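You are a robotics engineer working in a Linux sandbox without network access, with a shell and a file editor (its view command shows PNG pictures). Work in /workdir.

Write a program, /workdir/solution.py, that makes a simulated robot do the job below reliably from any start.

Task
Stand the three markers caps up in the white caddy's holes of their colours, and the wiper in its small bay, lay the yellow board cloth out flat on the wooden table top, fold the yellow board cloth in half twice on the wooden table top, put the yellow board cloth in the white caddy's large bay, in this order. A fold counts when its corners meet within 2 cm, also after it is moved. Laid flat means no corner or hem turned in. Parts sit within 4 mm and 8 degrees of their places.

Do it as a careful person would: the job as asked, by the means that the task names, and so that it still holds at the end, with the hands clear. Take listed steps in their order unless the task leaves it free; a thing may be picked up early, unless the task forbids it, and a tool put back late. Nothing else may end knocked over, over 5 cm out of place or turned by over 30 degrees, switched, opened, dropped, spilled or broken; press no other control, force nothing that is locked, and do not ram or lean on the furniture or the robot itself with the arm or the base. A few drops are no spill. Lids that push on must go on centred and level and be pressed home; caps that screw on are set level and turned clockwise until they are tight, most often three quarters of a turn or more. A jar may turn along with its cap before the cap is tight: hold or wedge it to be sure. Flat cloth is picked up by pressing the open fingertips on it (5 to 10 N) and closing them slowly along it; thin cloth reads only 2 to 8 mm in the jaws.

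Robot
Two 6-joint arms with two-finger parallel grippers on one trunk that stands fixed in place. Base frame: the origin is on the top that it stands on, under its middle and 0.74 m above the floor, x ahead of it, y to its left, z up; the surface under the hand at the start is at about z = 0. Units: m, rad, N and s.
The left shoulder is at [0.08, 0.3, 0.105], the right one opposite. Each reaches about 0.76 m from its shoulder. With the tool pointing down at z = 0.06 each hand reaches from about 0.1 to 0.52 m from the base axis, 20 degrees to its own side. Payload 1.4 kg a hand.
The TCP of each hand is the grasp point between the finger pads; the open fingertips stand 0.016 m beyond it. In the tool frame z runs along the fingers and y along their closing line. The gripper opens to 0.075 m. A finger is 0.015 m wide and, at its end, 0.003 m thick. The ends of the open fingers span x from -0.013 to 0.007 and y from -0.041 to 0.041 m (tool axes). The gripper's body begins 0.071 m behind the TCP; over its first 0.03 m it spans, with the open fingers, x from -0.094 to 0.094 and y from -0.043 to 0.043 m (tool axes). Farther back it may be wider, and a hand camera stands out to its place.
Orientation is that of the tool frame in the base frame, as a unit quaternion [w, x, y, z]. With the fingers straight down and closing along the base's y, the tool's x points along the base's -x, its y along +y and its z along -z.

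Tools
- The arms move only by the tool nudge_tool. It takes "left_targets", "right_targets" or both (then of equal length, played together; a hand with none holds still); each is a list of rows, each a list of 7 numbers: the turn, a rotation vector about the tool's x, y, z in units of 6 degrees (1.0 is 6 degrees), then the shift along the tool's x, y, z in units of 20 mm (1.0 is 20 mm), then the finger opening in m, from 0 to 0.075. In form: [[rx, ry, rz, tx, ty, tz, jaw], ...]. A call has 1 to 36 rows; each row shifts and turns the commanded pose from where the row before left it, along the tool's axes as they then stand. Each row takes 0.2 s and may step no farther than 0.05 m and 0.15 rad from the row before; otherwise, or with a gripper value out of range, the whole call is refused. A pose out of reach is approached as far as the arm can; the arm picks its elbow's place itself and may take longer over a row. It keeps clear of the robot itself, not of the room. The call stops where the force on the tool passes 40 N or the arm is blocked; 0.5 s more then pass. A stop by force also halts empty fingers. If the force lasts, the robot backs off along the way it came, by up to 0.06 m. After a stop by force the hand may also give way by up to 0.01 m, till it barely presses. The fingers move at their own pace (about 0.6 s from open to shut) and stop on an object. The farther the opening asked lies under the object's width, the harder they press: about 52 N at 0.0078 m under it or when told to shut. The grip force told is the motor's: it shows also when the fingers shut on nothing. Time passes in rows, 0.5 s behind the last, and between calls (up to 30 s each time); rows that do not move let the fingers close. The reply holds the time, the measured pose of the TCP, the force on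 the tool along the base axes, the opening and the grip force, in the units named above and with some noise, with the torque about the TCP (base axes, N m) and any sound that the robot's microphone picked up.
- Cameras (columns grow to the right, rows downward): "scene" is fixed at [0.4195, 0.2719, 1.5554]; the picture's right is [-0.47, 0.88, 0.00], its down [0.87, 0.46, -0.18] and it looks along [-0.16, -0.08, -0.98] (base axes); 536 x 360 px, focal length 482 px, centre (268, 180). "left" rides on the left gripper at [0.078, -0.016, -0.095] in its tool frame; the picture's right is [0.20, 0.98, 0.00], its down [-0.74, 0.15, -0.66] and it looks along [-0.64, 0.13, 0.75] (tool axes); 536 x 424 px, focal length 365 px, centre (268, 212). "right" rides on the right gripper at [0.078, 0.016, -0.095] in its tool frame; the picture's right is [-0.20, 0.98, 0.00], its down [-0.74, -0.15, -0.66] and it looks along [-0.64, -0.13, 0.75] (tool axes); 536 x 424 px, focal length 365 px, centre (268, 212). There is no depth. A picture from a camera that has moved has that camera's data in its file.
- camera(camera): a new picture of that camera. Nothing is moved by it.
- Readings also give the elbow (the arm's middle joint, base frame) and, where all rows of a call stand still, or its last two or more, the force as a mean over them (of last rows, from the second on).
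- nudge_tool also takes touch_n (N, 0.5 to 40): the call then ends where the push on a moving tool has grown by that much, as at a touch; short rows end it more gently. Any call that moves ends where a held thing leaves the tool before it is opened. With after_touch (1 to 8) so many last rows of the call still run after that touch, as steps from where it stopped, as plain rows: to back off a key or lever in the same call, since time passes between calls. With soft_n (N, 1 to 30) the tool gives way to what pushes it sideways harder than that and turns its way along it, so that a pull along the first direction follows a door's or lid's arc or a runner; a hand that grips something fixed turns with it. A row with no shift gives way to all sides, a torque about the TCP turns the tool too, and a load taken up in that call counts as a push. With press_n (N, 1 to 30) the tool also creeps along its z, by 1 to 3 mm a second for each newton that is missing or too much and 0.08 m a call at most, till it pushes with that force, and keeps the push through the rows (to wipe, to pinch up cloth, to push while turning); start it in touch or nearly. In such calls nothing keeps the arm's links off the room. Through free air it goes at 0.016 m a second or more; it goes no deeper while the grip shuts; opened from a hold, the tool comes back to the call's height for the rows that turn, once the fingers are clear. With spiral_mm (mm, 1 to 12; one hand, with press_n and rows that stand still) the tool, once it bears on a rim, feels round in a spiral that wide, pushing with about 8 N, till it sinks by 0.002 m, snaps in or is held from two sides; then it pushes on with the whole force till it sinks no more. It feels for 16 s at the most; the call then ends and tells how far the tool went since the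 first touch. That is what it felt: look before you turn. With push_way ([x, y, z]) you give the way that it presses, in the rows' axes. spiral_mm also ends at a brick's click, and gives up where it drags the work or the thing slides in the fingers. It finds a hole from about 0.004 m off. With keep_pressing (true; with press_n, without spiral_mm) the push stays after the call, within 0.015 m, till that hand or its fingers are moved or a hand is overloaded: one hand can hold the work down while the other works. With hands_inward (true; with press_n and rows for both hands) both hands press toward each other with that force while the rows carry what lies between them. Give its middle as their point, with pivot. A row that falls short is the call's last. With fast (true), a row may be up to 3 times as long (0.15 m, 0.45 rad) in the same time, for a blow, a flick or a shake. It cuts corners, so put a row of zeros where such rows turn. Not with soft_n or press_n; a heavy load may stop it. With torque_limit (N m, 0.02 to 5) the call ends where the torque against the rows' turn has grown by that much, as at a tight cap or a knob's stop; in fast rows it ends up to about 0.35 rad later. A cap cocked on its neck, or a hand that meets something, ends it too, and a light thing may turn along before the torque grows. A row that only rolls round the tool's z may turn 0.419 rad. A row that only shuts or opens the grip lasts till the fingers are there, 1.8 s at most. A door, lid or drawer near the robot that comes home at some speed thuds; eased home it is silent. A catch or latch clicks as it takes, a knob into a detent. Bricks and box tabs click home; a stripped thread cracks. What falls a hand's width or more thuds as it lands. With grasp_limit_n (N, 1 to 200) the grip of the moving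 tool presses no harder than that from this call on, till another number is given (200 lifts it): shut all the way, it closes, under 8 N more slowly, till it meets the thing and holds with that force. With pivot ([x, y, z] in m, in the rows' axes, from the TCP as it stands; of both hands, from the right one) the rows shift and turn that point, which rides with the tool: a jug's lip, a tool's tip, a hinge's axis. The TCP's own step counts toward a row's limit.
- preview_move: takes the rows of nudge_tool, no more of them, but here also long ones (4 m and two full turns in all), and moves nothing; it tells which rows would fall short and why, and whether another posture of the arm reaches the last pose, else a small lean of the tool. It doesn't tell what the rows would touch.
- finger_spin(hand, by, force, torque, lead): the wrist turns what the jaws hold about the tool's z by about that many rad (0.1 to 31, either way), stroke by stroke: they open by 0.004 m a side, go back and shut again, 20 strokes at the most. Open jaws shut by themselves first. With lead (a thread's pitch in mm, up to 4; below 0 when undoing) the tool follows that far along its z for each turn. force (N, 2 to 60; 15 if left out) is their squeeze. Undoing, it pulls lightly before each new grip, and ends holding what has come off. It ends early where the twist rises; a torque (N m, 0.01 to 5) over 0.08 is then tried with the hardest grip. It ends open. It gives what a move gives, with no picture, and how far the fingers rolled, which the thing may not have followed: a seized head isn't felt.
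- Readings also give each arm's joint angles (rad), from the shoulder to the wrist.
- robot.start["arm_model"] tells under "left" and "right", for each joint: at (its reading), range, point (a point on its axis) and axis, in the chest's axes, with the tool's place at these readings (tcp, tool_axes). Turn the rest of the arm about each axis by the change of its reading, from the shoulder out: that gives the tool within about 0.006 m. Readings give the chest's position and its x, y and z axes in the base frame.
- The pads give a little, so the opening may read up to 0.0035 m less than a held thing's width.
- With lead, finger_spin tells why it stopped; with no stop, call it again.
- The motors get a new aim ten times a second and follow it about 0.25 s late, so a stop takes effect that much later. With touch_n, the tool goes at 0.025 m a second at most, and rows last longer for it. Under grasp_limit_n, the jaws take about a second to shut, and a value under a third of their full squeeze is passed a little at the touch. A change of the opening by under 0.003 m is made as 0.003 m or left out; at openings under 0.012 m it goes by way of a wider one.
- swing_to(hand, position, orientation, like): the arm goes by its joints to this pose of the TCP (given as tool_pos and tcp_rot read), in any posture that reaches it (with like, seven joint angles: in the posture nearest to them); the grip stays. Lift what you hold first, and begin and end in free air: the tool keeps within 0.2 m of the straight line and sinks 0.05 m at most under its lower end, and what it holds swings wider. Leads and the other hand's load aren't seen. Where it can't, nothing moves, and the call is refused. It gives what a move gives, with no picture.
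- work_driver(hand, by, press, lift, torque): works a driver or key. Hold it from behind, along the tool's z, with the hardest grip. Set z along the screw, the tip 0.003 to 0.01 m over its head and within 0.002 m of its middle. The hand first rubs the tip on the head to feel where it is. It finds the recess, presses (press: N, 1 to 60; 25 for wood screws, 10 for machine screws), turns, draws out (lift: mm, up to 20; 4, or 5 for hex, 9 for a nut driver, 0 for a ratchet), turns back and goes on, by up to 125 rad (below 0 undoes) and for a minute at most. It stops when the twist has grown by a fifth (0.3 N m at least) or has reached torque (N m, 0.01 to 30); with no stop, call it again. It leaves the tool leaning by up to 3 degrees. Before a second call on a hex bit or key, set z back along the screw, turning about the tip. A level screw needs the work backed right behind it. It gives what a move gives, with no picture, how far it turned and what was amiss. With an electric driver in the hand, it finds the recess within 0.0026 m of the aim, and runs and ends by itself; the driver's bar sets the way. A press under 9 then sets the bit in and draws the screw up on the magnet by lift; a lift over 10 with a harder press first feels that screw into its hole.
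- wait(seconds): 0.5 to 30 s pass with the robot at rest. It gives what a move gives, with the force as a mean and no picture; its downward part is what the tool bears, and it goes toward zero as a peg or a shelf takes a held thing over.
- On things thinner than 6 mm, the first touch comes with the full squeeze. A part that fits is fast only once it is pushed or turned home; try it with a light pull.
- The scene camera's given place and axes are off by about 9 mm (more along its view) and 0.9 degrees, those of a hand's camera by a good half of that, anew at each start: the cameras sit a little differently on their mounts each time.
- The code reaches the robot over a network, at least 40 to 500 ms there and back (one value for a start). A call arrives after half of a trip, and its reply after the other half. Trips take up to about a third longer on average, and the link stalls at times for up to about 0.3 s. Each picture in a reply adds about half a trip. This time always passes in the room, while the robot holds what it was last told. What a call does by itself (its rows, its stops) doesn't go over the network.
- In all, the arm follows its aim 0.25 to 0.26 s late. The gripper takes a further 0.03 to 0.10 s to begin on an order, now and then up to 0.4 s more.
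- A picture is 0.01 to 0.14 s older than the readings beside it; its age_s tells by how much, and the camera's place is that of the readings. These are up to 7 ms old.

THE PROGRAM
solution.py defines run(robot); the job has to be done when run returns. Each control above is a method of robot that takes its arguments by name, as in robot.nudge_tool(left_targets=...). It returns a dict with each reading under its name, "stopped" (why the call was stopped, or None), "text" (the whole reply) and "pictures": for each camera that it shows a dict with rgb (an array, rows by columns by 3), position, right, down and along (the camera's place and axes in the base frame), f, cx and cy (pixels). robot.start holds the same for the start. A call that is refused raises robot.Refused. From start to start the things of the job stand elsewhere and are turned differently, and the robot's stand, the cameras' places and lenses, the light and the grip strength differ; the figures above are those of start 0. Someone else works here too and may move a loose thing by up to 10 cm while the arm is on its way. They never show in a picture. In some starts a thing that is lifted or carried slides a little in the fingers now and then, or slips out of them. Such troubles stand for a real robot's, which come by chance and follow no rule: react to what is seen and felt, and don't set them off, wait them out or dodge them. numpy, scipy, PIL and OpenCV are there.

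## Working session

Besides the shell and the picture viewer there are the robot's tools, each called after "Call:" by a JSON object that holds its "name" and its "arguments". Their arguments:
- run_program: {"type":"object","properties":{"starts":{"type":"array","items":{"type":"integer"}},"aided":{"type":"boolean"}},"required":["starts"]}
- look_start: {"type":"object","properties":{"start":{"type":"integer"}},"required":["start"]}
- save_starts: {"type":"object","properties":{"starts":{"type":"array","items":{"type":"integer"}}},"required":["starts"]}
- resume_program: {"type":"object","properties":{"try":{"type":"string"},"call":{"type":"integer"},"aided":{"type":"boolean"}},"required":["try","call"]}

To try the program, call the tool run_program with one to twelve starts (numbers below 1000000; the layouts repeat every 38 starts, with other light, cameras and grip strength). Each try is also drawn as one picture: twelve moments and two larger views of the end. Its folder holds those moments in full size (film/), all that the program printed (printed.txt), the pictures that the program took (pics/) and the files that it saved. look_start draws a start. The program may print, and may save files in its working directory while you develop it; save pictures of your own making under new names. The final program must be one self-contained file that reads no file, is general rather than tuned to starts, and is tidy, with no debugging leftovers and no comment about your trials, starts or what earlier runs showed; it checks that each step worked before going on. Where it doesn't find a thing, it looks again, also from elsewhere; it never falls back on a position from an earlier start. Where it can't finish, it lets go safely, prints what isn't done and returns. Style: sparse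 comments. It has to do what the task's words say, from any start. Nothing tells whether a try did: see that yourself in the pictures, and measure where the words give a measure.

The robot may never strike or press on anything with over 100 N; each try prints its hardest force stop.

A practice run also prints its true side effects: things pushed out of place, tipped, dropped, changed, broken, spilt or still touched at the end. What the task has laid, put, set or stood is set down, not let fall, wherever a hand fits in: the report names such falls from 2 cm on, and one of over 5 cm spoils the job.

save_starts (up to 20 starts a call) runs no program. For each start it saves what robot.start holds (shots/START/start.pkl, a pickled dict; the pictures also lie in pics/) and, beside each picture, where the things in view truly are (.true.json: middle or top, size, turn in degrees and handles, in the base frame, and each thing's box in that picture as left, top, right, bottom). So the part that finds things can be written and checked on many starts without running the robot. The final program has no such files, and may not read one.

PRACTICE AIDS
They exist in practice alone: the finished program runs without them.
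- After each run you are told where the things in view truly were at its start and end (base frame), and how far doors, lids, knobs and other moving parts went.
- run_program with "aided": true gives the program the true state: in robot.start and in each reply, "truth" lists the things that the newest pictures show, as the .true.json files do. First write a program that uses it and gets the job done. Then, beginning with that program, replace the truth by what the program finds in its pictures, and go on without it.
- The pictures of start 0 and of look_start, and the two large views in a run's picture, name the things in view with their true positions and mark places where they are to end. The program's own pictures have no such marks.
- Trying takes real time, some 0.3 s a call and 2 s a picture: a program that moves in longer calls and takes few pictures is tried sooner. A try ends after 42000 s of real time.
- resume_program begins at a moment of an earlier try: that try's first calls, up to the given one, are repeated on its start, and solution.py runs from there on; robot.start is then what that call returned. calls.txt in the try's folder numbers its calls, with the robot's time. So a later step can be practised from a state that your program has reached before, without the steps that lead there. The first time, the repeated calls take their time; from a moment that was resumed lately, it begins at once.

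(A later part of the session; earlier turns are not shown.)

```bash
cd /workdir; cat dev/lg.sh; dev/lg.sh 055_start37 | cut -c1-260 | head -150
```

```text
#!/bin/bash
# lg.sh [run] [grep -v pattern]: short log
cd /workdir; date; R=${1:-$(ls runs | tail -1)}; R=$(ls runs | grep "^$R" | head -1); echo $R
grep -v "camera${2:+\|$2}" runs/$R/log.txt | sed 's/{.press_n.*}/press/; s/\.[0-9]\]/]/g; s/\. / /g; s/  */ /g; s/, /,/g' | cut -c1-${W:-170}
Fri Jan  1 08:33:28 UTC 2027
055_start37
1 t237.4 {'seconds': 0.5} 
== put_away call 144 06:27:06
146 t239.8 l7 [198.6 445.8 125] w75.2 g0 f2 roll0.5 
148 t243.7 l15 [192.7 485.2 122] w75.2 g0 f2 roll-0.1 
150 t247.9 l15 [167.4 469.3 126] w75.2 g0 f2 roll-0.0 
152 t250.1 l6 [231.6 404 124] w75.2 g0 f1 roll-0.3 
154 t253.2 l9 [120.6 491.8 127 ] w75.2 g0 f0 roll0.8 
 TRUTH measured [[[189,353,1],[83,466,2],[147,486,19],[291,414,1]],0.29,0.054]
 share 0.30
 quad 0.30 [[93,469],[144,344],[311,394],[230,516]] [135,175,146,145] dents [17,9,24,25] blunts [14,37,21,26] [ 3 5 16 14]
== spread call 155 06:27:35
VARIANT unfurl {'offset': -40}
== unfurl call 155 06:27:35
156 t256.0 r7 [ 258.6 -280.6 140] w75.2 g0 f-1 roll-0.5 
157 t258.3 l8 [270.4 442.1 45] w35.2 g0 f1 roll-6.6 
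 sight [272,450,0] [-1,-2,0]
 TRUTH hover [[[189,353,1],[83,466,2],[147,486,19],[291,414,1]],0.29,0.054]
160 t260.2 l4 [269.3 438.8 18] w34.8 g0 f5 roll-7.1 
161 t261.3 l2 [269.5 438.9 18] w34.8 g0 f5 roll-7.1 press 
162 t262.3 l1 [270.6 441.4 17] w2.4 g59 f7 roll-6.1 press 
163 t263.6 l3 [264.1 434.2 42] w2.0 g59 f-1 roll-7.0 
 TRUTH closed [[[190,349,1],[83,466,2],[149,488,17],[306,393,1]],0.28,0.052]
 pressed [[271,448,0]]
165 t268.5 l19 [347.2 133.4 563] w2.0 g59 f-4 roll0.1 
 TRUTH high [[[377,81,309],[339,80,258],[372,167,437],[400,110,551]],0.12,0.601]
167 t271.7 r12 [252.6 59.9 237] w75.2 g0 f0 roll-0.1 
 hanging [361,125,211] ([378,90,262],50)
169 t273.8 r6 [324.5 -19.7 284] w75.2 g0 f0 roll0.1 
 hanging [378,90,262] ([359,101,254],43)
171 t276.1 r7 [372 -41.2 279] w75.2 g0 f-2 roll-0.1 
 hanging [350,82,253] ([348,82,255],17)
 TRUTH hang [[[372,79,309],[345,81,258],[368,166,436],[406,122,553]],0.11,0.601]
 close_on [349,81,253] 109
173 t277.2 r1 [375.4 -15.4 277] w75.2 g0 f1 roll-0.3 
174 t279.4 r8 [348.2 79.2 260] w75.2 g0 f0 roll-0.1 
175 t286.4 r4 [348.1 79.8 257] w1.2 g60 f1 roll0.4 
 closed_on 104 1
 TRUTH caught [[[369,81,309],[343,91,261],[371,168,437],[406,118,554]],0.12,0.601]
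177 t290.7 l14 [585 312.2 335] w2.0 g59 f0 roll0.9 r14 [533.2 33.1 331] w1.2 g59 f3 roll-30.0 
 TRUTH high [[[603,180,102],[535,45,332],[619,247,195],[663,292,313]],0.23,0.362]
179 t294.7 l15 [256.2 331.7 47] w2.0 g59 f1 roll-0.2 r15 [206.4 56.9 40] w1.2 g60 f1 roll-5.7 
180 t295.7 l1 [255.1 332.4 47] w40.0 g0 f-0 roll-0.3 
181 t296.9 l3 [254.3 332.5 94] w40.0 g0 f-1 roll-0.3 
182 t299.0 l7 [382.9 165.5 129] w75.2 g0 f-2 roll0.4 
184 t300.5 l3 [419.7 204.9 125] w75.2 g0 f-2 roll0.1 
 TRUTH tip [[[456,212,3],[209,65,29],[400,253,3],[287,405,1]],0.5,0.046]
 tip (array([451,211]),'in',171,np.True_)
186 t303.4 l10 [417.9 193.4 47] w26.0 g0 f1 roll6.4 
 sight [419,188,0] [1,-2,0]
 TRUTH hover [[[456,212,3],[209,65,29],[400,253,3],[287,405,1]],0.5,0.046]
189 t305.4 l4 [420.6 193.6 16 ] w26.0 g0 f4 roll6.4 
190 t306.4 l2 [420.5 193.7 16 ] w26.0 g0 f4 roll6.4 press 
191 t308.1 l1 [422.9 191.6 15] w0.0 g44 f6 roll5.7 press 
192 t309.3 l3 [416.4 198.3 33] w0.0 g44 f1 roll6.9 
 TRUTH closed [[[456,211,2],[209,65,29],[401,252,3],[287,405,1]],0.5,0.046]
 pressed [[421,187,0]]
194 t311.2 l5 [420.8 198.5 50] w30.0 g0 f1 roll6.2 
 sight [421,187,0] [-1,1,0]
 TRUTH hover [[[456,211,2],[209,65,29],[401,252,3],[287,405,1]],0.5,0.046]
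196 t312.9 l4 [418.2 197.1 16] w30.0 g0 f2 roll6.8 
197 t313.9 l2 [418.7 196.9 16] w30.0 g0 f5 roll6.8 press 
198 t315.5 l1 [420.4 194.2 15] w0.0 g45 f7 roll5.9 press 
199 t316.7 l3 [413.5 199.1 32] w0.0 g44 f-1 roll7.0 
 TRUTH closed [[[455,210,1],[209,65,29],[401,252,3],[287,405,1]],0.5,0.046]
 pressed [[421,188,0]]
201 t318.6 l5 [421.3 199.4 54] w34.0 g0 f2 roll6.0 
 sight [421,188,0] [-1,1,0]
 TRUTH hover [[[455,210,1],[209,65,29],[401,252,3],[287,405,1]],0.5,0.046]
203 t320.3 l4 [414.8 199.6 16] w34.0 g0 f4 roll6.6 
204 t321.3 l2 [414.9 200 16] w34.0 g0 f6 roll6.6 press 
205 t322.7 l1 [415.6 200.2 15] w0.0 g45 f7 roll6.5 press 
206 t324.0 l3 [409.1 204.9 35] w0.0 g46 f-1 roll7.4 
 TRUTH closed [[[454,209,1],[209,65,29],[401,252,4],[287,405,1]],0.5,0.045]
 pressed [[419,189,0]]
 !! unfurl the fingers closed on nothing
== set_down call 207 06:34:09
208 t325.5 l1 [409.9 204.8 36 ] w40.0 g0 f0 roll7.4 r1 [205.2 56.1 39] w40.4 g0 f-0 roll-5.4 
209 t326.8 l3 [408.5 205.2 83] w40.0 g0 f-2 roll7.4 r3 [205.6 56 88] w40.4 g0 f-1 roll-5.4 
210 t331.5 l20 [256.4 255.2 128] w75.2 g0 f1 roll0.4 r20 [174.5 -35.6 127] w75.2 g0 f0 roll0.2 
213 t335.4 l13 [387.7 242.6 126 ] w75.2 g0 f-1 roll-0.1 r13 [382 -34.8 126 ] w75.2 g0 f3 roll-0.2 
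216 t337.9 l6 [248 343.8 123] w75.2 g0 f1 roll-0.1 
218 t339.8 l4 [320.1 294.8 124] w75.2 g0 f-2 roll-0.1 
220 t343.3 l12 [261 327.2 125] w75.2 g0 f1 roll0.1 
 TRUTH measured [[[454,209,1],[202,60,8],[401,252,4],[287,405,1]],0.51,0.034]
 share 0.49
 quad 0.49 [[239,379],[201,60],[449,209],[286,398]] [321,289,249,51] dents [11,12,16,3] blunts [19,13,5,19] [27 37 9 19]
== spread call 221 06:34:53
VARIANT unfurl {'offset': 0}
== unfurl call 221 06:34:53
222 t346.4 r8 [ 259.3 -281.8 139] w75.2 g0 f2 roll-0.1 
223 t350.7 l18 [379.9 170.9 49] w35.2 g0 f1 roll6.2 
 sight [383,162,0] [1,-1,0]
 TRUTH hover [[[454,209,1],[202,60,8],[401,252,4],[287,405,1]],0.51,0.034]
226 t352.6 l4 [380.6 168.6 17] w34.8 g0 f4 roll6.8 
227 t353.6 l2 [380.6 168.7 16] w34.8 g0 f4 roll6.8 press 
228 t355.2 l1 [378.2 166.3 16] w1.6 g59 f5 roll6.9 press 
229 t356.4 l3 [373.8 171.1 36] w1.6 g59 f0 roll7.6 
 TRUTH closed [[[447,205,20],[212,57,6],[402,251,4],[288,405,1]],0.5,0.034]
 pressed [[383,160,0]]
231 t361.6 l20 [346.5 134.9 527] w0.0 g45 f-1 roll-7.3 stopped in row 18 (left hand): the held thing left the tool; the comma 
 !! carry the cloth slipped out
== set_down call 231 06:36:13
232 t362.9 l1 [346.6 135.1 527] w40.0 g0 f-0 roll-7.3 r1 [ 259 -282.2 139] w40.0 g0 f0 roll-0.2 
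233 t364.1 l3 [344.5 136.2 573] w40.0 g0 f2 roll-7.3 r3 [ 256.8 -281.8 188] w40.0 g0 f-3 roll-0.2 
 TRUTH high [[[449,217,1],[460,86,2],[271,169,1],[417,152,1]],0.3,0.051]
235 t368.4 l17 [258 247.9 126] w75.2 g0 f-0 roll0.5 r17 [177.5 -37.2 127 ] w75.2 g0 f-0 roll-0.0 
238 t372.0 l13 [386 246.3 123] w75.2 g0 f-1 roll0.4 r13 [382.7 -32.3 125] w75.2 g0 f-3 roll0.1 
 TRUTH measured [[[449,217,1],[460,86,2],[271,169,1],[417,152,1]],0.3,0.051]
 share 0.29
 quad 0.29 [[272,166],[348,33],[451,73],[448,215]] [153,111,142,182] dents [29,17,22,17] blunts [25,12,57,10] [13 8 20 14]
== spread call 240 06:36:38
VARIANT unfurl {'offset': 0}
== unfurl call 240 06:36:38
241 t375.0 r8 [ 264.1 -281 138] w75.2 g0 f2 roll0.1 
242 t376.7 l5 [450.6 208.5 47] w35.2 g0 f1 roll-4.9 
 sight [448,215,0] [-2,-8,0]
 TRUTH hover [[[449,217,1],[460,86,2],[271,169,1],[417,152,1]],0.3,0.051]
245 t378.6 l4 [446.1 198.6 17] w35.2 g0 f3 roll-5.4 
246 t379.6 l2 [446 198.5 17] w35.2 g0 f5 roll-5.3 press 
247 t381.6 l1 [446.2 199.2 15] w0.0 g46 f6 roll-4.9 press 
248 t382.9 l3 [444.6 192.7 33] w0.0 g46 f-1 roll-4.9 
 TRUTH closed [[[452,210,1],[460,86,2],[271,169,1],[417,151,1]],0.31,0.051]
 pressed [[445,207,0]]
250 t384.7 l5 [445.3 192.4 45] w39.2 g0 f1 roll-4.9 
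 sight [445,207,0] [-1,-3,0]
 TRUTH hover [[[452,210,1],[460,86,2],[271,169,1],[417,151,1]],0.31,0.051]
252 t386.4 l4 [444 193.7 18] w38.8 g0 f2 roll-5.4 
253 t387.5 l2 [443.9 193.3 17] w38.8 g0 f6 roll-5.4 press 
254 t388.7 l1 [444.5 193.6 15] w0.0 g45 f4 roll-5.3 press 
255 t389.9 l3 [441.9 189.6 37] w0.0 g45 f-1 roll-5.4 
 TRUTH closed [[[454,205,1],[460,86,2],[271,169,1],[417,151,1]],0.3,0.05]
 pressed [[444,205,0]]
257 t391.8 l5 [444.6 189.8 51] w43.2 g0 f2 roll-5.5 
 sight [444,205,0] [-1,-4,0]
 TRUTH hover [[[454,205,1],[460,86,2],[271,169,1],[417,151,1]],0.3,0.05]
259 t393.4 l4 [442.9 188 17] w43.2 g0 f1 roll-5.3 
260 t394.4 l2 [443 187.7 16] w43.2 g0 f5 roll-5.3 press 
261 t396.2 l1 [442.1 185.4 15] w1.6 g59 f5 roll-5.4 press 
262 t397.4 l3 [439.9 180.5 34] w1.6 g59 f-2 roll-5.3 
 TRUTH closed [[[458,178,30],[460,86,2],[271,169,1],[417,151,1]],0.3,0.049]
 pressed [[444,201,0]]
264 t401.4 l15 [346.3 124.3 560] w1.6 g59 f3 roll0.2 
 TRUTH high [[[344,126,579],[293,60,326],[372,96,190],[446,135,350]],0.12,0.58]
266 t404.6 r12 [249.4 52.4 229] w75.2 g0 f2 roll-0.4 
 hanging [360,116,207] ([378,80,186],30)
268 t406.6 r6 [322.2 -30.5 214] w75.2 g0 f1 roll0.3 
 hanging [378,80,186] ([377,80,187],15)
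270 t408.9 r7 [394.2 -44.3 210] w75.2 g0 f-3 roll-0.3 
```

```bash
cd /workdir; dev/lg.sh 055_start37 | awk 'NR>150' | grep -v "sight\|pressed\|TRUTH hover\|hanging" | grep "==\|!!\|TRUTH\|quad\|VARIANT\|left behind\|apex\|close\|tip\| l1 .*press\| r1 .*press" | cut -c1-200 | head -170
```

```text
 TRUTH hang [[[344,125,579],[286,66,325],[373,80,191],[443,102,351]],0.12,0.58]
 close_on [376,79,187] 79
 closed_on 79 2
 TRUTH caught [[[344,125,579],[290,55,326],[372,78,192],[445,105,351]],0.12,0.58]
 TRUTH high [[[593,327,346],[532,155,131],[533,26,325],[558,149,169]],0.19,0.377]
 TRUTH tip [[[248,383,1],[422,173,2],[205,48,38],[411,162,3]],0.43,0.08]
 tip (array([417,170]),'in',171,np.True_)
288 t439.3 l1 [383.9 147.8 22] w2.4 g59 f5 roll6.1 press 
 TRUTH closed [[[296,389,1],[416,173,33],[205,48,37],[399,168,34]],0.43,0.08]
== lay call 290 06:43:01
 TRUTH high [[[513,239,87],[578,274,338],[534,33,352],[547,277,342]],0.16,0.398]
 TRUTH measured [[[476,293,5],[214,298,2],[264,47,10],[194,281,18]],0.5,0.036]
 quad 0.49 [[196,279],[205,54],[462,252],[473,291]] [225,324,41,278] dents [18,31,6,16] blunts [19,30,34,30] [ 0 35 53 18]
== spread call 307 06:44:53
VARIANT unfurl {'offset': 0}
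== unfurl call 307 06:44:53
314 t484.6 l1 [422.1 234.1 15] w2.0 g59 f6 roll6.8 press 
 TRUTH closed [[[470,296,11],[222,302,2],[263,57,24],[199,284,19]],0.47,0.038]
 TRUTH high [[[372,131,628],[372,146,364],[329,154,224],[360,163,345]],0.08,0.628]
 TRUTH hang [[[371,132,628],[368,141,363],[327,144,223],[356,158,345]],0.08,0.628]
 close_on [332,142,219] 34
 closed_on 34 2
 TRUTH caught [[[371,131,628],[369,143,364],[329,143,224],[357,158,345]],0.07,0.628]
 TRUTH high [[[640,307,375],[578,209,160],[532,29,331],[554,169,170]],0.18,0.382]
 TRUTH tip [[[323,320,12],[388,245,2],[203,46,37],[398,186,1]],0.46,0.072]
 tip (array([393,184]),'in',168,np.True_)
341 t529.9 l1 [356.7 167.5 19] w1.6 g59 f4 roll6.8 press 
 TRUTH closed [[[324,317,13],[388,245,2],[203,46,37],[383,188,11]],0.45,0.072]
== lay call 343 06:50:11
 TRUTH high [[[560,209,64],[565,77,128],[539,36,350],[572,259,338]],0.11,0.391]
 TRUTH measured [[[508,273,6],[469,138,2],[247,30,1],[230,276,20]],0.72,0.03]
 quad 0.71 [[233,284],[231,32],[479,61],[506,268]] [252,249,210,273] dents [23,34,2,8] blunts [17,33,4,0] [ 2 6 13 3]
== spread call 360 06:51:46
VARIANT unfurl {'offset': -40}
== unfurl call 360 06:51:46
367 t568.3 l1 [408.8 71 17] w2.0 g59 f7 roll5.7 press 
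 TRUTH closed [[[509,271,6],[443,143,5],[249,22,4],[231,276,20]],0.72,0.036]
 TRUTH high [[[348,93,392],[384,98,542],[314,135,332],[394,185,285]],0.16,0.603]
 TRUTH hang [[[350,90,391],[383,98,541],[309,135,333],[397,178,284]],0.16,0.603]
 close_on [400,175,278] 9
 closed_on 104 75
 TRUTH hang [[[313,95,392],[382,100,539],[258,149,352],[399,187,284]],0.19,0.603]
 close_on [405,178,278] 9
 closed_on 69 75
 TRUTH hang [[[304,101,393],[382,106,536],[305,155,332],[413,162,282]],0.15,0.599]
 close_on [409,132,274] 109
 closed_on 104 75
 TRUTH hang [[[304,100,393],[382,106,536],[306,154,332],[409,162,282]],0.15,0.599]
 close_on [412,158,276] 69
 closed_on 69 75
== set_down call 423 07:02:56
 TRUTH measured [[[286,80,17],[285,130,33],[243,155,2],[260,88,14]],0.2,0.059]
 quad 0.18 [[175,172],[157,112],[306,57],[313,156]] [63,159,100,139] dents [16,28,19,10] blunts [30,29,24,45] [10 3 16 2]
== spread call 436 07:04:36
VARIANT unfurl {'offset': 0}
== unfurl call 436 07:04:36
443 t683.6 l1 [307.6 145.6 21] w3.6 g59 f8 roll-7.1 press 
 TRUTH closed [[[294,94,6],[293,136,31],[244,157,2],[265,92,12]],0.2,0.055]
 TRUTH high [[[398,78,581],[369,19,423],[328,157,304],[380,110,384]],0.11,0.582]
 TRUTH hang [[[396,74,577],[362,26,417],[317,147,300],[375,110,384]],0.1,0.581]
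 close_on [330,126,293] 109
 closed_on 109 2
 TRUTH caught [[[396,74,576],[359,30,414],[319,147,297],[353,124,388]],0.1,0.58]
 TRUTH high [[[653,283,308],[583,156,241],[540,75,316],[527,188,201]],0.19,0.361]
 TRUTH tip [[[306,319,15],[358,204,4],[224,92,21],[369,204,1]],0.37,0.071]
 tip (array([381,209]),'in',-173,np.False_)
474 t727.4 l1 [355.2 173.2 16 ] w1.6 g59 f6 roll-6.9 press 
 TRUTH closed [[[307,317,14],[354,204,19],[224,91,21],[362,209,15]],0.37,0.071]
== lay call 476 07:11:32
 TRUTH high [[[543,159,57],[465,59,154],[549,71,340],[549,249,316]],0.1,0.383]
 TRUTH measured [[[487,259,8],[426,64,2],[220,49,1],[220,254,6]],0.6,0.032]
 quad 0.59 [[195,242],[194,45],[423,63],[486,258]] [197,229,205,292] dents [22,19,21,20] blunts [5,56,36,5] [ 3 4 22 21]
== spread call 490 07:13:00
VARIANT unfurl {'offset': -40}
== unfurl call 490 07:13:00
497 t758.3 l1 [466.3 248.2 17] w1.6 g59 f6 roll-5.6 press 
 TRUTH closed [[[478,243,25],[426,64,2],[221,49,1],[232,258,7]],0.59,0.03]
 TRUTH high [[[349,122,573],[357,153,293],[275,97,176],[330,160,322]],0.11,0.573]
 TRUTH hang [[[349,122,573],[364,155,293],[297,122,172],[335,160,321]],0.1,0.573]
 close_on [303,122,168] 9
 closed_on 9 2
 TRUTH caught [[[349,122,573],[363,154,293],[300,126,173],[336,160,321]],0.08,0.573]
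 TRUTH high [[[595,325,338],[535,143,150],[528,22,330],[526,173,145]],0.22,0.369]
 TRUTH tip [[[251,360,30],[422,164,5],[206,50,36],[439,196,1]],0.37,0.068]
 tip (array([433,194]),'in',-174,np.False_)
528 t808.3 l1 [406.8 159.1 16] w2.4 g48 f6 roll-7.3 press 
 TRUTH closed [[[243,367,8],[405,172,18],[206,50,36],[427,192,12]],0.36,0.068]
== lay call 530 07:17:28
 TRUTH high [[[494,241,74],[545,266,349],[538,21,352],[555,278,321]],0.18,0.387]
 !! put_away time
```

View /workdir/runs/055_start37/film.png

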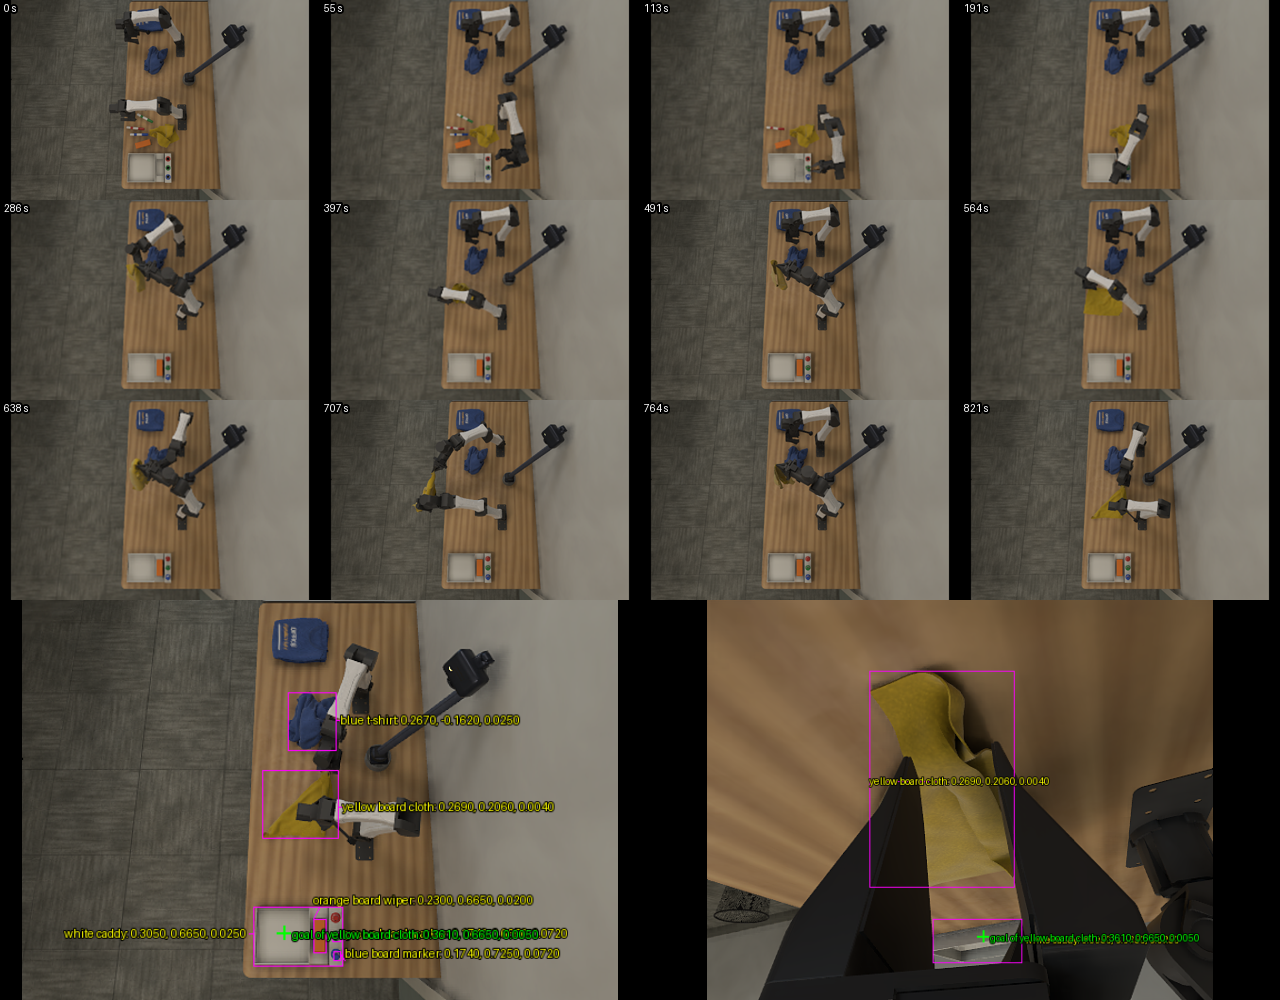

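```bash
cd /workdir; cat dev/show.py; cat dev/tops.py; cat dev/dbgc.py; cat dev/dbg.py
```

```text
# usage: show.py run scale n1 n2 ...   (call numbers of pictures; overlays the last fit of each model)
import sys,pickle; sys.path.insert(0,'dev'); import lib; from lib import *; from ov import tile
def load(run): return {v['n']:v for v in pickle.load(open(f'runs/{run}/views.pkl','rb'))}
def mkview(run,v,arms={}):
    if v['side'] is None: return View(v['picture'],None,v['cast'])
    A=Arm(v['side'],pickle.load(open(f'runs/{run}/start.pkl','rb'))); A.read(v['reply']); A.offsets=np.r_[v['offsets'],0,0,0][:9]; A.mount=v['mount']
    return View(v['picture'],A,v['cast'])
def draw(v,scale,fits=None):
    rgb=v['picture']['rgb']; g=min(2.0,200/np.percentile(rgb,98))
    im=cv2.resize(np.clip(rgb*g,0,255).astype(np.uint8),None,fx=scale,fy=scale,interpolation=cv2.INTER_CUBIC if scale>1 else cv2.INTER_AREA)
    for name,cp,pose,share in {f[0]:f for f in (v['fits'] if fits is None else fits)}.values():
        cam=Camera(cp,v['picture'])
        for p in cam.project(apply(pose,getattr(lib,name)(apply(inverse(pose),cam.position))[0])):
            cv2.circle(im,tuple(np.round((p+0.5)*scale-0.5).astype(int).tolist()),1,(255,0,255),-1)
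    cv2.putText(im,str(v['n']),(4,16),0,0.5,(255,255,255),1); return im
if __name__=='__main__':
    V=load(sys.argv[1]); tile([draw(V[int(n)],float(sys.argv[2])) for n in sys.argv[3:]],width=1620)
def top(run, ns, box=(0.05,0.55,-0.1,0.55), scale=2, z=0.002):
    V=load(run); vs=[mkview(run,V[n]) for n in ns]; o=Outline(vs,z); tot=0; W=1e-9
    for v in vs:
        e=v.camera.position; w=(TABLE.draw(v,v.clear,z)>0.99)/((TABLE.x-e[0])**2+(TABLE.y-e[1])**2+e[2]**2)**4
        tot=tot+w[...,None]*TABLE.draw(v,v.picture['rgb'],z); W=W+w
    im=cv2.resize(np.clip(tot/W[...,None]*1.2,0,255).astype(np.uint8),None,fx=scale,fy=scale)
    for p,s in zip(TABLE.to_cells(o.points),o.seen): cv2.circle(im,tuple(np.round((p+.5)*scale-.5).astype(int).tolist()),0,(0,255,0) if s else (255,0,0),-1)
    a,b=(TABLE.to_cells([[box[0],box[2]],[box[1],box[3]]])*scale).astype(int)
    return np.ascontiguousarray(im[a[1]:b[1],a[0]:b[0]].transpose(1,0,2)[::-1,::-1]),o
# tops.py run scale [first last]: top views of each "measured"/"tip" moment, true corners marked
import sys,re,glob; sys.path.insert(0,'dev'); from show import *; import show
def moments(run):
    ns=[]; out=[]
    for l in open(f'runs/{run}/log.txt'):
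        m=re.match(r'(\d+) camera (left|right)',l)
        if m: ns.append(int(m[1]))
        if l.startswith('==') or 'sight' in l or 'TRUTH closed' in l: ns=[]
        m=re.match(r'\s*TRUTH (measured|tip) (.*)',l)
        if m and ns: out.append((m[1],ns,eval(m[2]))); ns=[]
    return out
def picture(run,kind,ns,t,scale,box=(0.12,0.54,-0.08,0.36)):
    im,o=top(run,ns,box,scale)
    for k,c in enumerate(t[0] if t else []):
        p=(int((box[3]-c[1]/1000)/TABLE.step*scale),int((box[1]-c[0]/1000)/TABLE.step*scale)); cv2.circle(im,p,3,(255,0,255),1); cv2.putText(im,'%d z%d'%(k,c[2]),(p[0]+4,p[1]),0,0.35,(255,255,255),1)
    cv2.putText(im,f'{run[:3]}s{run.split("start")[1]} {kind} {ns[0]}-{ns[-1]} {t and t[1]}',(2,12),0,0.42,(255,255,255),1); return im
if __name__=='__main__':
    scale=float(sys.argv[1]); ims=[]
    import functools; show.load=functools.lru_cache(1)(show.load)
    for a in sys.argv[2:]:
        r,*rng=a.split(':'); run=sorted(glob.glob(f'runs/{r}*'))[0][5:]; lo,hi=map(int,rng[0].split('-')) if rng else (0,9999)
        ims+=[picture(run,k,ns,t,scale) for k,ns,t in moments(run) if lo<=ns[-1]<=hi and (len(rng)<2 or k[0]==rng[1])]
    tile(ims,width=2000)
def mm(x): return (np.array(x) * 1000).round().astype(int).tolist()
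def spy(cls, name, before=None, after=None):
    f = getattr(cls, name)
    def g(self, *a, **k):
        if before: before(self, *a, **k)
        try: r = f(self, *a, **k)
        except Failed as e:
            if not hasattr(e, 'told'): e.told = 1; log('  !!', name, e)
            raise
        if after: after(self, r, *a, **k)
        return r
    setattr(cls, name, g)
def stage(name):
    def before(self, *a, **k):
        log('==', name, 'call', COUNT['call'], time.strftime('%H:%M:%S'))
        save_state(self.bench, 'state%d.pkl' % COUNT['call'])
        pickle.dump((name, getattr(self, 'spot', 0), getattr(self, 'table_edge', 0), [(type(x).__name__, vars(x)) if hasattr(x, '__dict__') else (None, x) for x in a if name != 'lay']), open('stage%d.pkl' % COUNT['call'], 'wb'))
    return before
for _n in ('unfurl', 'spread', 'lay', 'fold_once', 'fold_again', 'stow', 'set_down'): spy(Cloth, _n, stage(_n))
spy(Cloth, 'find_spot', None, lambda s, r: log('  spot', mm(s.spot), s.table_edge))
spy(Cloth, 'fold_over')
spy(Outline, 'left_behind', None, lambda s, r, *a: (T(BENCH[0], 'halfway'), log('  left behind %.1f cm2' % (r * 1e4))))
spy(Outline, 'apex', None, lambda s, r, *a: log('  apex', r is not None and (r[:2] * 1000).round(1)))
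def told_quad(s, q, *a): log('  quad %.2f' % q.share, mm(q.corners[:, :2]), mm(q.lengths), 'dents', mm(q.dents), 'blunts', mm(q.blunts), np.degrees(q.skews).astype(int))
spy(Outline, 'quad', None, told_quad)
spy(Hands, 'measure', None, lambda s, o, *a: (T(s.bench, 'measured'), log('  share %.2f' % o.share)))
spy(Hands, 'find_tip', None, lambda s, c, *a: (T(s.bench, 'tip'), log('  tip', desc(c))))
spy(Outline, 'edge', None, lambda s, p, near, *a: log('  sight', mm(near), p is not None and mm(p - near)))
_hanging_tip = hanging_tip
def hanging_tip(view, line):
    r = _hanging_tip(view, line); log('  hanging', mm(line), r and (mm(r[0]), mm(r[1]))); return r
spy(Hands, 'close_on', lambda s, arm, tip, yaws: (T(s.bench, 'hang'), log('  close_on', mm(tip), int(np.degrees(yaws[0])))), lambda s, r, arm, *a: log('  closed_on', int(np.degrees(r)), mm(arm.width)))
spy(Hands, 'hover', None, lambda s, r, *a: T(s.bench, 'hover'))
spy(Hands, 'catch', None, lambda s, r, arm, *a: (s.bench.look(arm), T(s.bench, 'caught')))
spy(Hands, 'pinch', None, lambda s, r, grasps, *a, **k: ([s.bench.look(arm) for arm in grasps], T(s.bench, 'closed'), log('  pressed', [mm(g.point) for g in grasps.values()])) if PEEK else None)
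spy(Hands, 'carry', None, lambda s, r, routes, *a: S(s.bench, 'high') if PEEK and max(tips_of(arm)[2] for arm in routes) > 0.25 else None); spy(Cloth, 'fold_again')
PEEK = True
for _n in ('pick_marker', 'move_marker', 'press_home', 'insert_marker', 'pick_wiper', 'seat_wiper', 'put_back'): spy(Parts, _n, stage(_n))
for _n in ('marker_stands', 'wiper_sits'): spy(Parts, _n, None, lambda s, r, *a: log('  check', r))
spy(Bench, 'survey'); spy(Bench, 'search'); spy(Cloth, 'put_away', stage('put_away'))
BENCH = []
_init = Bench.__init__
def bench_init(self, robot):
    _init(self, robot); BENCH[:] = [self]
    if robot.start['clock'] < 0.01: pickle.dump(robot.start, open('start.pkl', 'wb'))
Bench.__init__ = bench_init
def resume(robot, run, call):
    bench = restore(robot, run, 'state%d.pkl' % call); name, spot, edge, a = pickle.load(open(f'/workdir/runs/{run}/stage{call}.pkl', 'rb'))
    cloth = Cloth(bench); cloth.spot, cloth.table_edge = spot, edge
    def thaw(kind, x):
        if kind is None: return x
        o = object.__new__(globals()[kind]); vars(o).update(x); return o
    return cloth, [thaw(*x) for x in a]


import pickle, traceback, time
np.set_printoptions(linewidth=200, suppress=True, precision=4)
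LOG = open('log.txt', 'w'); COUNT = dict(call=0, pic=0)
def log(*a): print(*a, file=LOG, flush=True)
_call = Body.call
def call(self, tool, **k):
    r = _call(self, tool, **k); COUNT['call'] += 1
    if tool == 'camera':
        COUNT['pic'] += 1; self.truth = r.get('truth'); log(COUNT['call'], 'camera', k['camera'])
    else:
        arms = [a for a in (self.left, self.right) if a.side + '_targets' in k]
        log(COUNT['call'], 't%.1f' % r['clock'], *[f"{a.side[0]}{len(k[a.side+'_targets'])} {(a.position*1000).round(1)} w{a.width*1000:.1f} g{r[a.side+'_grasp_force']:.0f} f{r[a.side+'_wrist_force'][2]:.0f} roll{np.degrees(a.pose[2,1]):.1f}" for a in arms], {n: v for n, v in k.items() if 'targets' not in n} or '', (r['stopped'] or '')[:70], '|'.join(l for l in r['text'].splitlines() if 'sound' in l or 'short' in l))
    return r
Body.call = call
_look = Bench.look
VIEWS = []
def look(self, arm=None):
    v = _look(self, arm); v.n = COUNT['call']; v.fits = []
    VIEWS.append(dict(n=v.n, picture=v.picture, side=arm and arm.side, reply={k: x for k, x in self.body.reply.items() if k != 'pictures'}, camera=v.camera.pose, mount=arm and arm.mount, offsets=arm and arm.offsets, truth=self.body.truth, fits=v.fits, cast=self.casts['scene' if arm is None else arm.side]))
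    return v
Bench.look = look
QUIET = []
def quiet(f):
    def g(view, *a, **k):
        QUIET.append(1); r = f(view, *a, **k); QUIET.pop()
        if not QUIET: note(view, r)
        return r
    return g
def note(v, f):
    v.fits.append((f.model.__name__, f.camera.pose, f.pose, f.share))
    log('   fit', v.n, f.model.__name__, '%.2f' % f.share, f.count, (f.pose[:3, 3] * 1000).round(1), np.degrees(rotvec(f.pose[:3, :3])).round(1))
fit_caddy, held_marker = quiet(fit_caddy), quiet(held_marker)
_fit = Fit.__init__
def fit_init(self, sights, model, guess, spread, stages, pivot=None):
    _fit(self, sights, model, guess, spread, stages, pivot)
    v, c = sights[0]; self.model, self.camera = model, c
    if model is not ring_edges and hasattr(v, 'fits') and not QUIET:
        note(v, self)
Fit.__init__ = fit_init
_solve = Calibration.solve
def cal_solve(self):
    m = _solve(self); log('   cal', m.round(1), [np.degrees(a.offsets[:6]).round(1).tolist() for a in self.arms], (self.caddy[:3, 3] * 1000).round(1), len(self.tips)); return m
Calibration.solve = cal_solve
_miss = Body.miss
def miss(self, arm, goal):
    m = _miss(self, arm, goal); log('   miss %.1f dz %.1f' % (m * 1000, (arm.position[2] - goal[2, 3]) * 1000)); return m
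Body.miss = miss
def save_state(bench, name='state.pkl'):
    robot, views = bench.body.robot, bench.views
    bench.body.robot = None; bench.views = []
    pickle.dump(dict(call=COUNT['call'], casts=bench.casts, caddy=bench.caddy, colours=bench.hole_colours, posts=bench.body.posts, arms={a.side: vars(a) for a in (bench.left, bench.right)}), open(name, 'wb'))
    bench.body.robot, bench.views = robot, views
def guarded(f):
    def run(robot):
        try: f(robot)
        except Exception: print(traceback.format_exc()[-900:]); log(traceback.format_exc())
        pickle.dump(VIEWS, open('views.pkl', 'wb'))
    return run
def restore(robot, run, name='state.pkl'):
    S = pickle.load(open(f'/workdir/runs/{run}/{name}', 'rb')); now = robot.start
    first = pickle.load(open(f'/workdir/runs/{run}/start.pkl', 'rb')); pickle.dump(first, open('start.pkl', 'wb'))
    class Old: start = first
    bench = Bench(Old); bench.body.robot = robot
    for a in (bench.left, bench.right): vars(a).update(S['arms'][a.side]); a.offsets = np.r_[a.offsets, 0, 0, 0][:9]
    bench.casts, bench.caddy, bench.hole_colours, bench.body.posts = S['casts'], S['caddy'], S['colours'], S['posts']
    bench.body.call('wait', seconds=0.5); COUNT['call'] = S['call']; COUNT['call'] += 1
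    return bench
def restore3(robot):
    bench = restore(robot, '011_start3'); c = pickle.load(open('/workdir/dev/cal3.pkl', 'rb'))
    for a, (o, m) in zip((bench.left, bench.right), c): a.offsets, a.mount = np.r_[o, 0, 0, 0], m
    bench.caddy = c[2]; bench.body.posts = [at_height(p, 0.139) for p in apply(c[2], HOLES)]
    bench.casts['right'] = pickle.load(open('/workdir/runs/013_start3/views.pkl', 'rb'))[0]['cast']
    return bench
def T(bench, tag=''):
    t = [t for t in bench.body.truth or [] if 'cloth' in t['name']]
    log('  TRUTH', tag, t and [(np.array(t[0]['own_corners']) * 1000).astype(int).tolist(), t[0]['lies_open'], t[0]['top_z']])

def S(bench, tag=''):
    v = bench.look(); T(bench, tag); return v
def desc(c):
    return None if c is None else ((c.tip * 1000).astype(int)[:2], 'in', int(np.degrees(bearing(c.inward))), c.is_square)
def again(robot, run, name='state.pkl'):
    return restore(robot, run, name)
def variant():
    import fcntl
    with open('/workdir/dev/queue.txt', 'r+') as f:
        fcntl.flock(f, fcntl.LOCK_EX); lines = f.read().splitlines(); f.seek(0); f.truncate(); f.write('\n'.join(lines[1:]))
    log('VARIANT', lines[0], time.strftime('%H:%M:%S')); return eval('dict(%s)' % lines[0])
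```

```bash
cd /workdir; cat dev/src/h_outline.py; cat dev/src/b_motion.py; cat dev/src/k_main.py
```

```text
CLOTH_SIDE = 0.295
TABLE = Plan((-0.05, 0.65), (-0.3, 0.9), 0.002)


def top_view(views, colours, z):
    """How like the colours each cell of the table is, and how far off the nearest camera that saw it was."""
    total, weights = 0, 1e-9
    for view in views:
        eye = view.camera.position
        weight = (TABLE.draw(view, view.clear, z) > 0.99) / ((TABLE.x - eye[0]) ** 2 + (TABLE.y - eye[1]) ** 2 + eye[2] ** 2) ** 4
        total = total + weight * TABLE.draw(view, np.max([view.likeness(colour) for colour in colours], 0), z)
        weights = weights + weight
    return total / weights, np.float32(weights ** -0.125)


class Corner:
    """A corner of the cloth's outline: its tip, the ways along its edges and into it, and where these edges would meet."""

    def __init__(self, tip, lines):
        self.tip, self.edges, self.apex = tip, [way for _, way in lines], crossing(lines)[0]
        self.inward = unit(sum(self.edges))
        self.is_square = abs(self.edges[0] @ self.edges[1]) < 0.35


class Outline:
    """The cloth's outline on the table, pieced together from views."""

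    def __init__(self, views, z=0.002):
        yellow, ranges = top_view(views, ["yellow"], z)
        self.mask = cv2.morphologyEx(np.uint8(yellow > 0.5), cv2.MORPH_OPEN, np.ones((3, 3), np.uint8))
        contours = cv2.findContours(cv2.morphologyEx(self.mask, cv2.MORPH_CLOSE, np.ones((7, 7), np.uint8)),
                                    cv2.RETR_EXTERNAL, cv2.CHAIN_APPROX_NONE)[0]
        cells = max(contours, key=cv2.contourArea)[:, 0] if contours else np.zeros((1, 2), np.int32)
        self.share = cv2.contourArea(cells) * (TABLE.step / CLOTH_SIDE) ** 2
        self.found = self.share > 0.015
        cells = ndimage.gaussian_filter1d(cells.astype(float), 1.0, axis=0, mode="wrap")
        closed = np.r_[cells, cells[:1]]
        lengths = np.r_[0, np.cumsum(np.linalg.norm(np.diff(closed, axis=0), axis=1))]
        cells = np.stack([np.interp(np.arange(0, lengths[-1] + 1e-6, 1.0), lengths, column) for column in closed.T], 1)
        self.points = np.c_[TABLE.to_table(cells), np.zeros(len(cells))]
        self.ranges = sample(cv2.dilate(ranges, np.ones((5, 5), np.uint8)), cells, 10.0)
        self.seen = self.ranges < 2

    def stretch(self, index, steps):
        return (index + steps) % len(self.points)

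    def inward(self, index):
        behind, ahead = self.points[self.stretch(index, np.array([-12, 12]))]
        return unit(np.cross(ahead - behind, UP))

    def corner(self, index, steps=range(3, 20)):
        lines = []
        for sign in (-1, 1):
            points = self.points[self.stretch(index, sign * np.array(steps))]
            way = np.linalg.svd(points - points.mean(0), full_matrices=False)[2][0]
            lines.append((points.mean(0), way * np.sign(way @ (points[-1] - points[0]))))
        return Corner(self.points[index], lines)

    def tip(self, way):
        """The corner that reaches farthest this way, or None if it is not in sight."""
        index = int(np.argmax(self.points @ way))
        return self.corner(index) if self.found and self.seen[self.stretch(index, np.arange(-4, 5))].all() else None

    def apex(self, way):
        """The exact place of the square corner that reaches farthest this way, or None."""
        index = int(np.argmax(self.points @ way))
        corner = self.corner(index, range(5, 28))
        return corner.apex if self.found and corner.is_square and self.seen[self.stretch(index, np.arange(-28, 29))].all() else None

    def edge(self, near, inward, radius=0.03):
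        """Where the outline crosses the line that runs inward through this point, or None."""
        offsets = self.points[self.seen] - at_height(near, 0)
        along = offsets[(np.abs(offsets @ np.cross(UP, inward)) < 0.012) & (np.abs(offsets @ inward) < radius)] @ inward
        return at_height(near, 0) + inward * np.median(along) if self.found and len(along) > 2 else None

    def left_behind(self, before, way):
        """How much is still covered of the first 3 cm that the cloth covered before, seen along this way."""
        first = TABLE.x * way[0] + TABLE.y * way[1] < (before.points @ way).min() + 0.03
        return np.sum(first * before.mask * self.mask) * TABLE.step ** 2

    def quad(self, ahead):
        """The four outermost corners, for sides that run about along and across this way."""
        angle = rad(cv2.minAreaRect(np.float32(self.points[:, :2] * 1000))[2])
        ahead = heading(bearing(ahead) + wrap(angle - bearing(ahead), np.pi / 2))
        return Quad(self, [int(np.argmax(self.points @ (x * ahead + y * np.cross(UP, ahead))))
                           for x, y in ((-1, 1), (-1, -1), (1, -1), (1, 1))])


def cloth_middle(view):
    outline = Outline([view])
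    return outline.points.mean(0) if outline.share > 0.06 else None


class Quad:
    """Corners: near left, near right, far right, far left. Side k runs from corner k to the next one."""

    def __init__(self, outline, indices):
        self.share, self.corners = outline.share, outline.points[indices]
        self.middle = self.corners.mean(0)
        self.blunts = np.array([distance(outline.corner(index, range(12, 36)).apex, outline.points[index]) for index in indices])
        sides = np.roll(self.corners, -1, 0) - self.corners
        self.lengths = np.linalg.norm(sides, axis=1)
        self.along = sides / (self.lengths[:, None] + 1e-9)
        self.inward = np.cross(UP, self.along)
        self.ahead = unit(self.inward[0] - self.inward[2])
        self.skews = np.abs(np.arcsin((self.along * np.roll(self.along, 1, 0)).sum(1).clip(-1, 1)))
        depths = np.abs(((outline.points[:, None] - self.corners) * self.inward).sum(2))
        self.dents = np.array([depths[depths.argmin(1) == k, k].max(initial=0) for k in range(4)])

    def on_side(self, k, inset):
        """The point of side k that is this far from its first corner or, below zero, from its second one."""
        return self.corners[(k + (inset < 0)) % 4] + self.along[k] * inset

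    def measures(self, depth, width, slack, dent):
        """Whether it is a rectangle of this size."""
        return (np.abs(self.lengths - [width, depth, width, depth]).max() < slack and self.dents.max() < dent
                and self.skews.max() < rad(10))


CLUTTER_TOP, ARM_GAP = 0.095, 0.125
PARK = {"left": rad(45), "right": rad(5)}
HAND_POINTS = np.array([(x, y * side, z) for side in (-1, 1) for x, y, z in (
    (0, 0.04, TIP), (-0.094, 0.043, -0.071), (0.1, 0.043, -0.071), (0.11, 0.03, -0.11), (-0.04, 0.04, -0.18))])


def as_rows(poses, jaws):
    steps = [inverse(a) @ b for a, b in zip(poses, poses[1:])]
    return [np.r_[rotvec(step[:3, :3]) / rad(6), step[:3, 3] / 0.02, min(jaw, JAW_OPEN)].tolist() for step, jaw in zip(steps, jaws)]


class Body:
    """Moves the arms through true poses and keeps their readings."""

    def __init__(self, robot):
        self.robot = robot
        self.left, self.right = Arm("left", robot.start), Arm("right", robot.start)
        self.reply = robot.start
        self.posts = []

    def call(self, tool, **arguments):
        reply = getattr(self.robot, tool)(**arguments)
        if "clock" in reply:
            self.reply = reply
            self.left.read(reply)
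            self.right.read(reply)
        return reply

    def play(self, paths, openings=None, **options):
        """Runs paths of read poses, one row a pose. Returns why it stopped early, or None."""
        rows = {}
        for arm, path in paths.items():
            jaws = [arm.jaw] * len(path) if openings is None else arm.jaw * np.array(openings)
            rows[arm.side + "_targets"], arm.jaw = as_rows([arm.read_pose] + path, jaws), jaws[-1]
        for first in range(0, len(next(iter(rows.values()))), 36):
            stopped = self.call("nudge_tool", **{k: v[first:first + 36] for k, v in rows.items()}, **options)["stopped"]
            if stopped:
                return stopped
        return None

    def follow(self, routes, speed, spin=0.66, **options):
        """Runs equally long lists of joint readings together, in rows that start and end softly."""
        curves = {arm: [arm.read_pose] + [arm.forward(joints) for joints in route] for arm, route in routes.items()}
        cost = np.max([[max(distance(a[:3, 3], b[:3, 3]) / speed, np.linalg.norm(rotvec(a[:3, :3].T @ b[:3, :3])) / spin, 1e-6)
                        for a, b in zip(curve, curve[1:])] for curve in curves.values()], 0)
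        times = np.r_[0, np.cumsum(cost)]
        count = int(np.ceil(times[-1] / 0.2))
        weights = np.ones(count + 1 if count > 1 else 1)
        weights[[0, -1]] = 0.5
        marks = np.interp(np.cumsum(weights) / weights.sum() * times[-1], times, np.arange(len(times)))
        indices = np.minimum(marks.astype(int), len(cost) - 1)
        stopped = self.play({arm: [blend(curve[i], curve[i + 1], m - i) for i, m in zip(indices, marks)]
                             for arm, curve in curves.items()}, **options)
        if not stopped and max(distance(arm.read_pose[:3, 3], curve[-1][:3, 3]) for arm, curve in curves.items()) > 0.035:
            return "the arm fell short"
        return stopped

    def glide(self, routes, speed=0.15, **options):
        """Straight lines through the true poses of each arm's route."""
        return self.follow({arm: arm.trace([arm.pose] + route, arm.joints) for arm, route in routes.items()}, speed, **options)

    def go(self, arm, *route, speed=0.15, **options):
        return self.glide({arm: list(route)}, speed, **options)

    def allows(self, arm, route):
        """Whether the hand can follow the route, with room to spare toward its base."""
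        route = [shifted(pose, 0.008 * unit(arm.base - at_height(pose[:3, 3], 0))) for pose in route]
        try:
            poses = [arm.forward(joints) for joints in arm.trace([arm.pose] + route, arm.joints)]
        except Setback:
            return False
        rows = as_rows([arm.read_pose] + poses, [arm.jaw] * len(poses))
        return "short" not in self.robot.preview_move(**{arm.side + "_targets": rows})["text"]

    def miss(self, arm, goal):
        """How far, seen from above, the load or else the TCP is from where the goal would have it."""
        points = arm.load if len(arm.load) else np.zeros((1, 3))
        return np.linalg.norm((apply(arm.pose, points) - apply(goal, points))[:, :2], axis=1).max()

    def settle(self, arm, goal, tolerance=0.001, tries=4):
        """Friction holds each joint back, but by the same amount whenever it comes from the same side."""
        route = arm.trace([arm.pose, goal, shifted(goal, -0.01 * UP)], arm.joints)
        joints, side = route[3], np.sign(route[-1] - route[3])
        if np.abs(joints - arm.joints).max() > 0.06:
            self.follow({arm: route[:3] + [joints - 0.02 * side]}, 0.1)
        for _ in range(tries):
            self.play({arm: [arm.forward(joints - back * side) for back in (0.018, 0.018, 0.011, 0.005, 0)]})
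            if self.miss(arm, goal) < tolerance and abs(arm.position[2] - goal[2, 3]) < 0.003:
                break

    def grip(self, jaws, rows=1, **options):
        for arm, jaw in jaws.items():
            arm.jaw = jaw
        return self.play({arm: [arm.read_pose] * rows for arm in jaws}, **options)

    def gap(self, left, right):
        """The distance between the arms at these joint readings."""
        return np.linalg.norm(self.left.skeleton(left)[:, None] - self.right.skeleton(right), axis=2).min()

    def headroom(self, arm, joints):
        """How far the hand and its load are above whatever may stand on the table."""
        points = apply(arm.true_pose(joints), np.r_[HAND_POINTS, arm.load])
        tops = np.full(len(points), CLUTTER_TOP)
        for post in self.posts:
            tops = np.maximum(tops, post[2] + np.minimum(0.015, 0.15 - 1.4 * np.linalg.norm(points[:, :2] - post[:2], axis=1)))
        return float((points[:, 2] - tops).min())

    def rise(self, arm, joints):
        """Joint readings on the way straight up from these ones until the hand is clear."""
        route, start = [joints], arm.true_pose(joints)
        for height in np.arange(0.015, 0.2, 0.015):
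            if self.headroom(arm, route[-1]) > 0:
                break
            pose = arm.within_reach(shifted(start, UP * height), route[-1], margin=0.0)
            route.append(arm.solve(pose, route[-1], margin=0.0))
        return route

    def passage(self, arm, start, goal):
        """Joint readings that lead up from the start, over everything and down to the goal."""
        up, down = self.rise(arm, start), self.rise(arm, goal)[::-1]
        shares = np.linspace(0, 1, 21)[1:-1, None]
        for hump in np.arange(0, 0.8, 0.05):
            over = up[-1] + shares * (down[0] - up[-1]) - hump * np.sin(np.pi * shares) * np.eye(6)[1]
            if min(self.headroom(arm, joints) for joints in over) > -0.005:
                break
        return up[1:] + list(over) + down

    def rehearse(self, legs):
        """The routes for these goals in turn, and how near they bring the arms to each other."""
        now, plan, gaps = {arm: arm.joints for arm in (self.left, self.right)}, [], []
        for leg in legs:
            routes = {arm: self.passage(arm, now[arm], goal) for arm, goal in leg.items()}
            longest = max(map(len, routes.values()))
            plan.append({arm: route + route[-1:] * (longest - len(route)) for arm, route in routes.items()})
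            for k in range(longest):
                now.update({arm: route[k] for arm, route in plan[-1].items()})
                gaps.append(self.gap(*now.values()))
        return min(gaps), plan

    def parking(self, arm):
        return arm.solve(pointing(arm.base + 0.2 * heading(PARK[arm.side]) + 0.14 * UP, PARK[arm.side], 0.2))

    def travel(self, goals, speed=0.22):
        """Takes each arm to a pose or to joint readings, from free air to free air. An empty hand gives way."""
        goals = {arm: goal if np.ndim(goal) == 1 else arm.solve(goal) for arm, goal in goals.items()}
        if any(goal is None for goal in goals.values()):
            raise Setback("a place is out of reach")
        singly = [{arm: goal} for arm, goal in goals.items()]
        orders = [[goals]] + [singly, singly[::-1]] * (len(goals) > 1)
        orders += [[{arm: self.parking(arm)}] + sorted(singly, key=lambda leg: arm in leg)
                   for arm in (self.right, self.left) if arm.jaw > 0 and list(goals) != [arm]]
        for _ in range(3):
            plans = []
            for legs in orders:
                plans.append(self.rehearse(legs))
                if plans[-1][0] > min(ARM_GAP, self.gap(self.left.joints, self.right.joints) - 0.005):
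                    break
            stopped = None
            for routes in max(plans, key=lambda plan: plan[0])[1]:
                stopped = stopped or self.follow(routes, speed)
            if not stopped:
                return
        raise Setback(f"an arm was stopped on its way: {stopped}")

    def park(self, *arms):
        for arm in arms:
            arm.jaw = JAW_OPEN
        self.travel({arm: self.parking(arm) for arm in arms})


def run(robot):
    bench = Bench(robot)
    parts, cloth = Parts(bench), Cloth(bench)
    steps = {"standing the markers in their holes": lambda: [parts.stand_marker(colour) for colour in bench.hole_colours[::-1]],
             "putting the wiper in its bay": parts.stow_wiper,
             "spreading, folding and stowing the cloth": cloth.put_away}
    try:
        bench.survey()
        for name in list(steps):
            steps[name]()
            del steps[name]
    except (Failed, robot.Refused) as error:
        print(f"Stopped: {error}. Not done: {'; '.join(steps)}.")
        with suppress(Failed, robot.Refused):
            parts.put_back()
            cloth.set_down()
    with suppress(Failed, robot.Refused):
        bench.body.park(bench.left, bench.right)
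```

```bash
cd /workdir; python dev/show.py 055_start37 1 185 188 193 195 200 207 && cp view/a.png view/b.png; python dev/tops.py 1.5 055_start37
```

```text
(no output)
```

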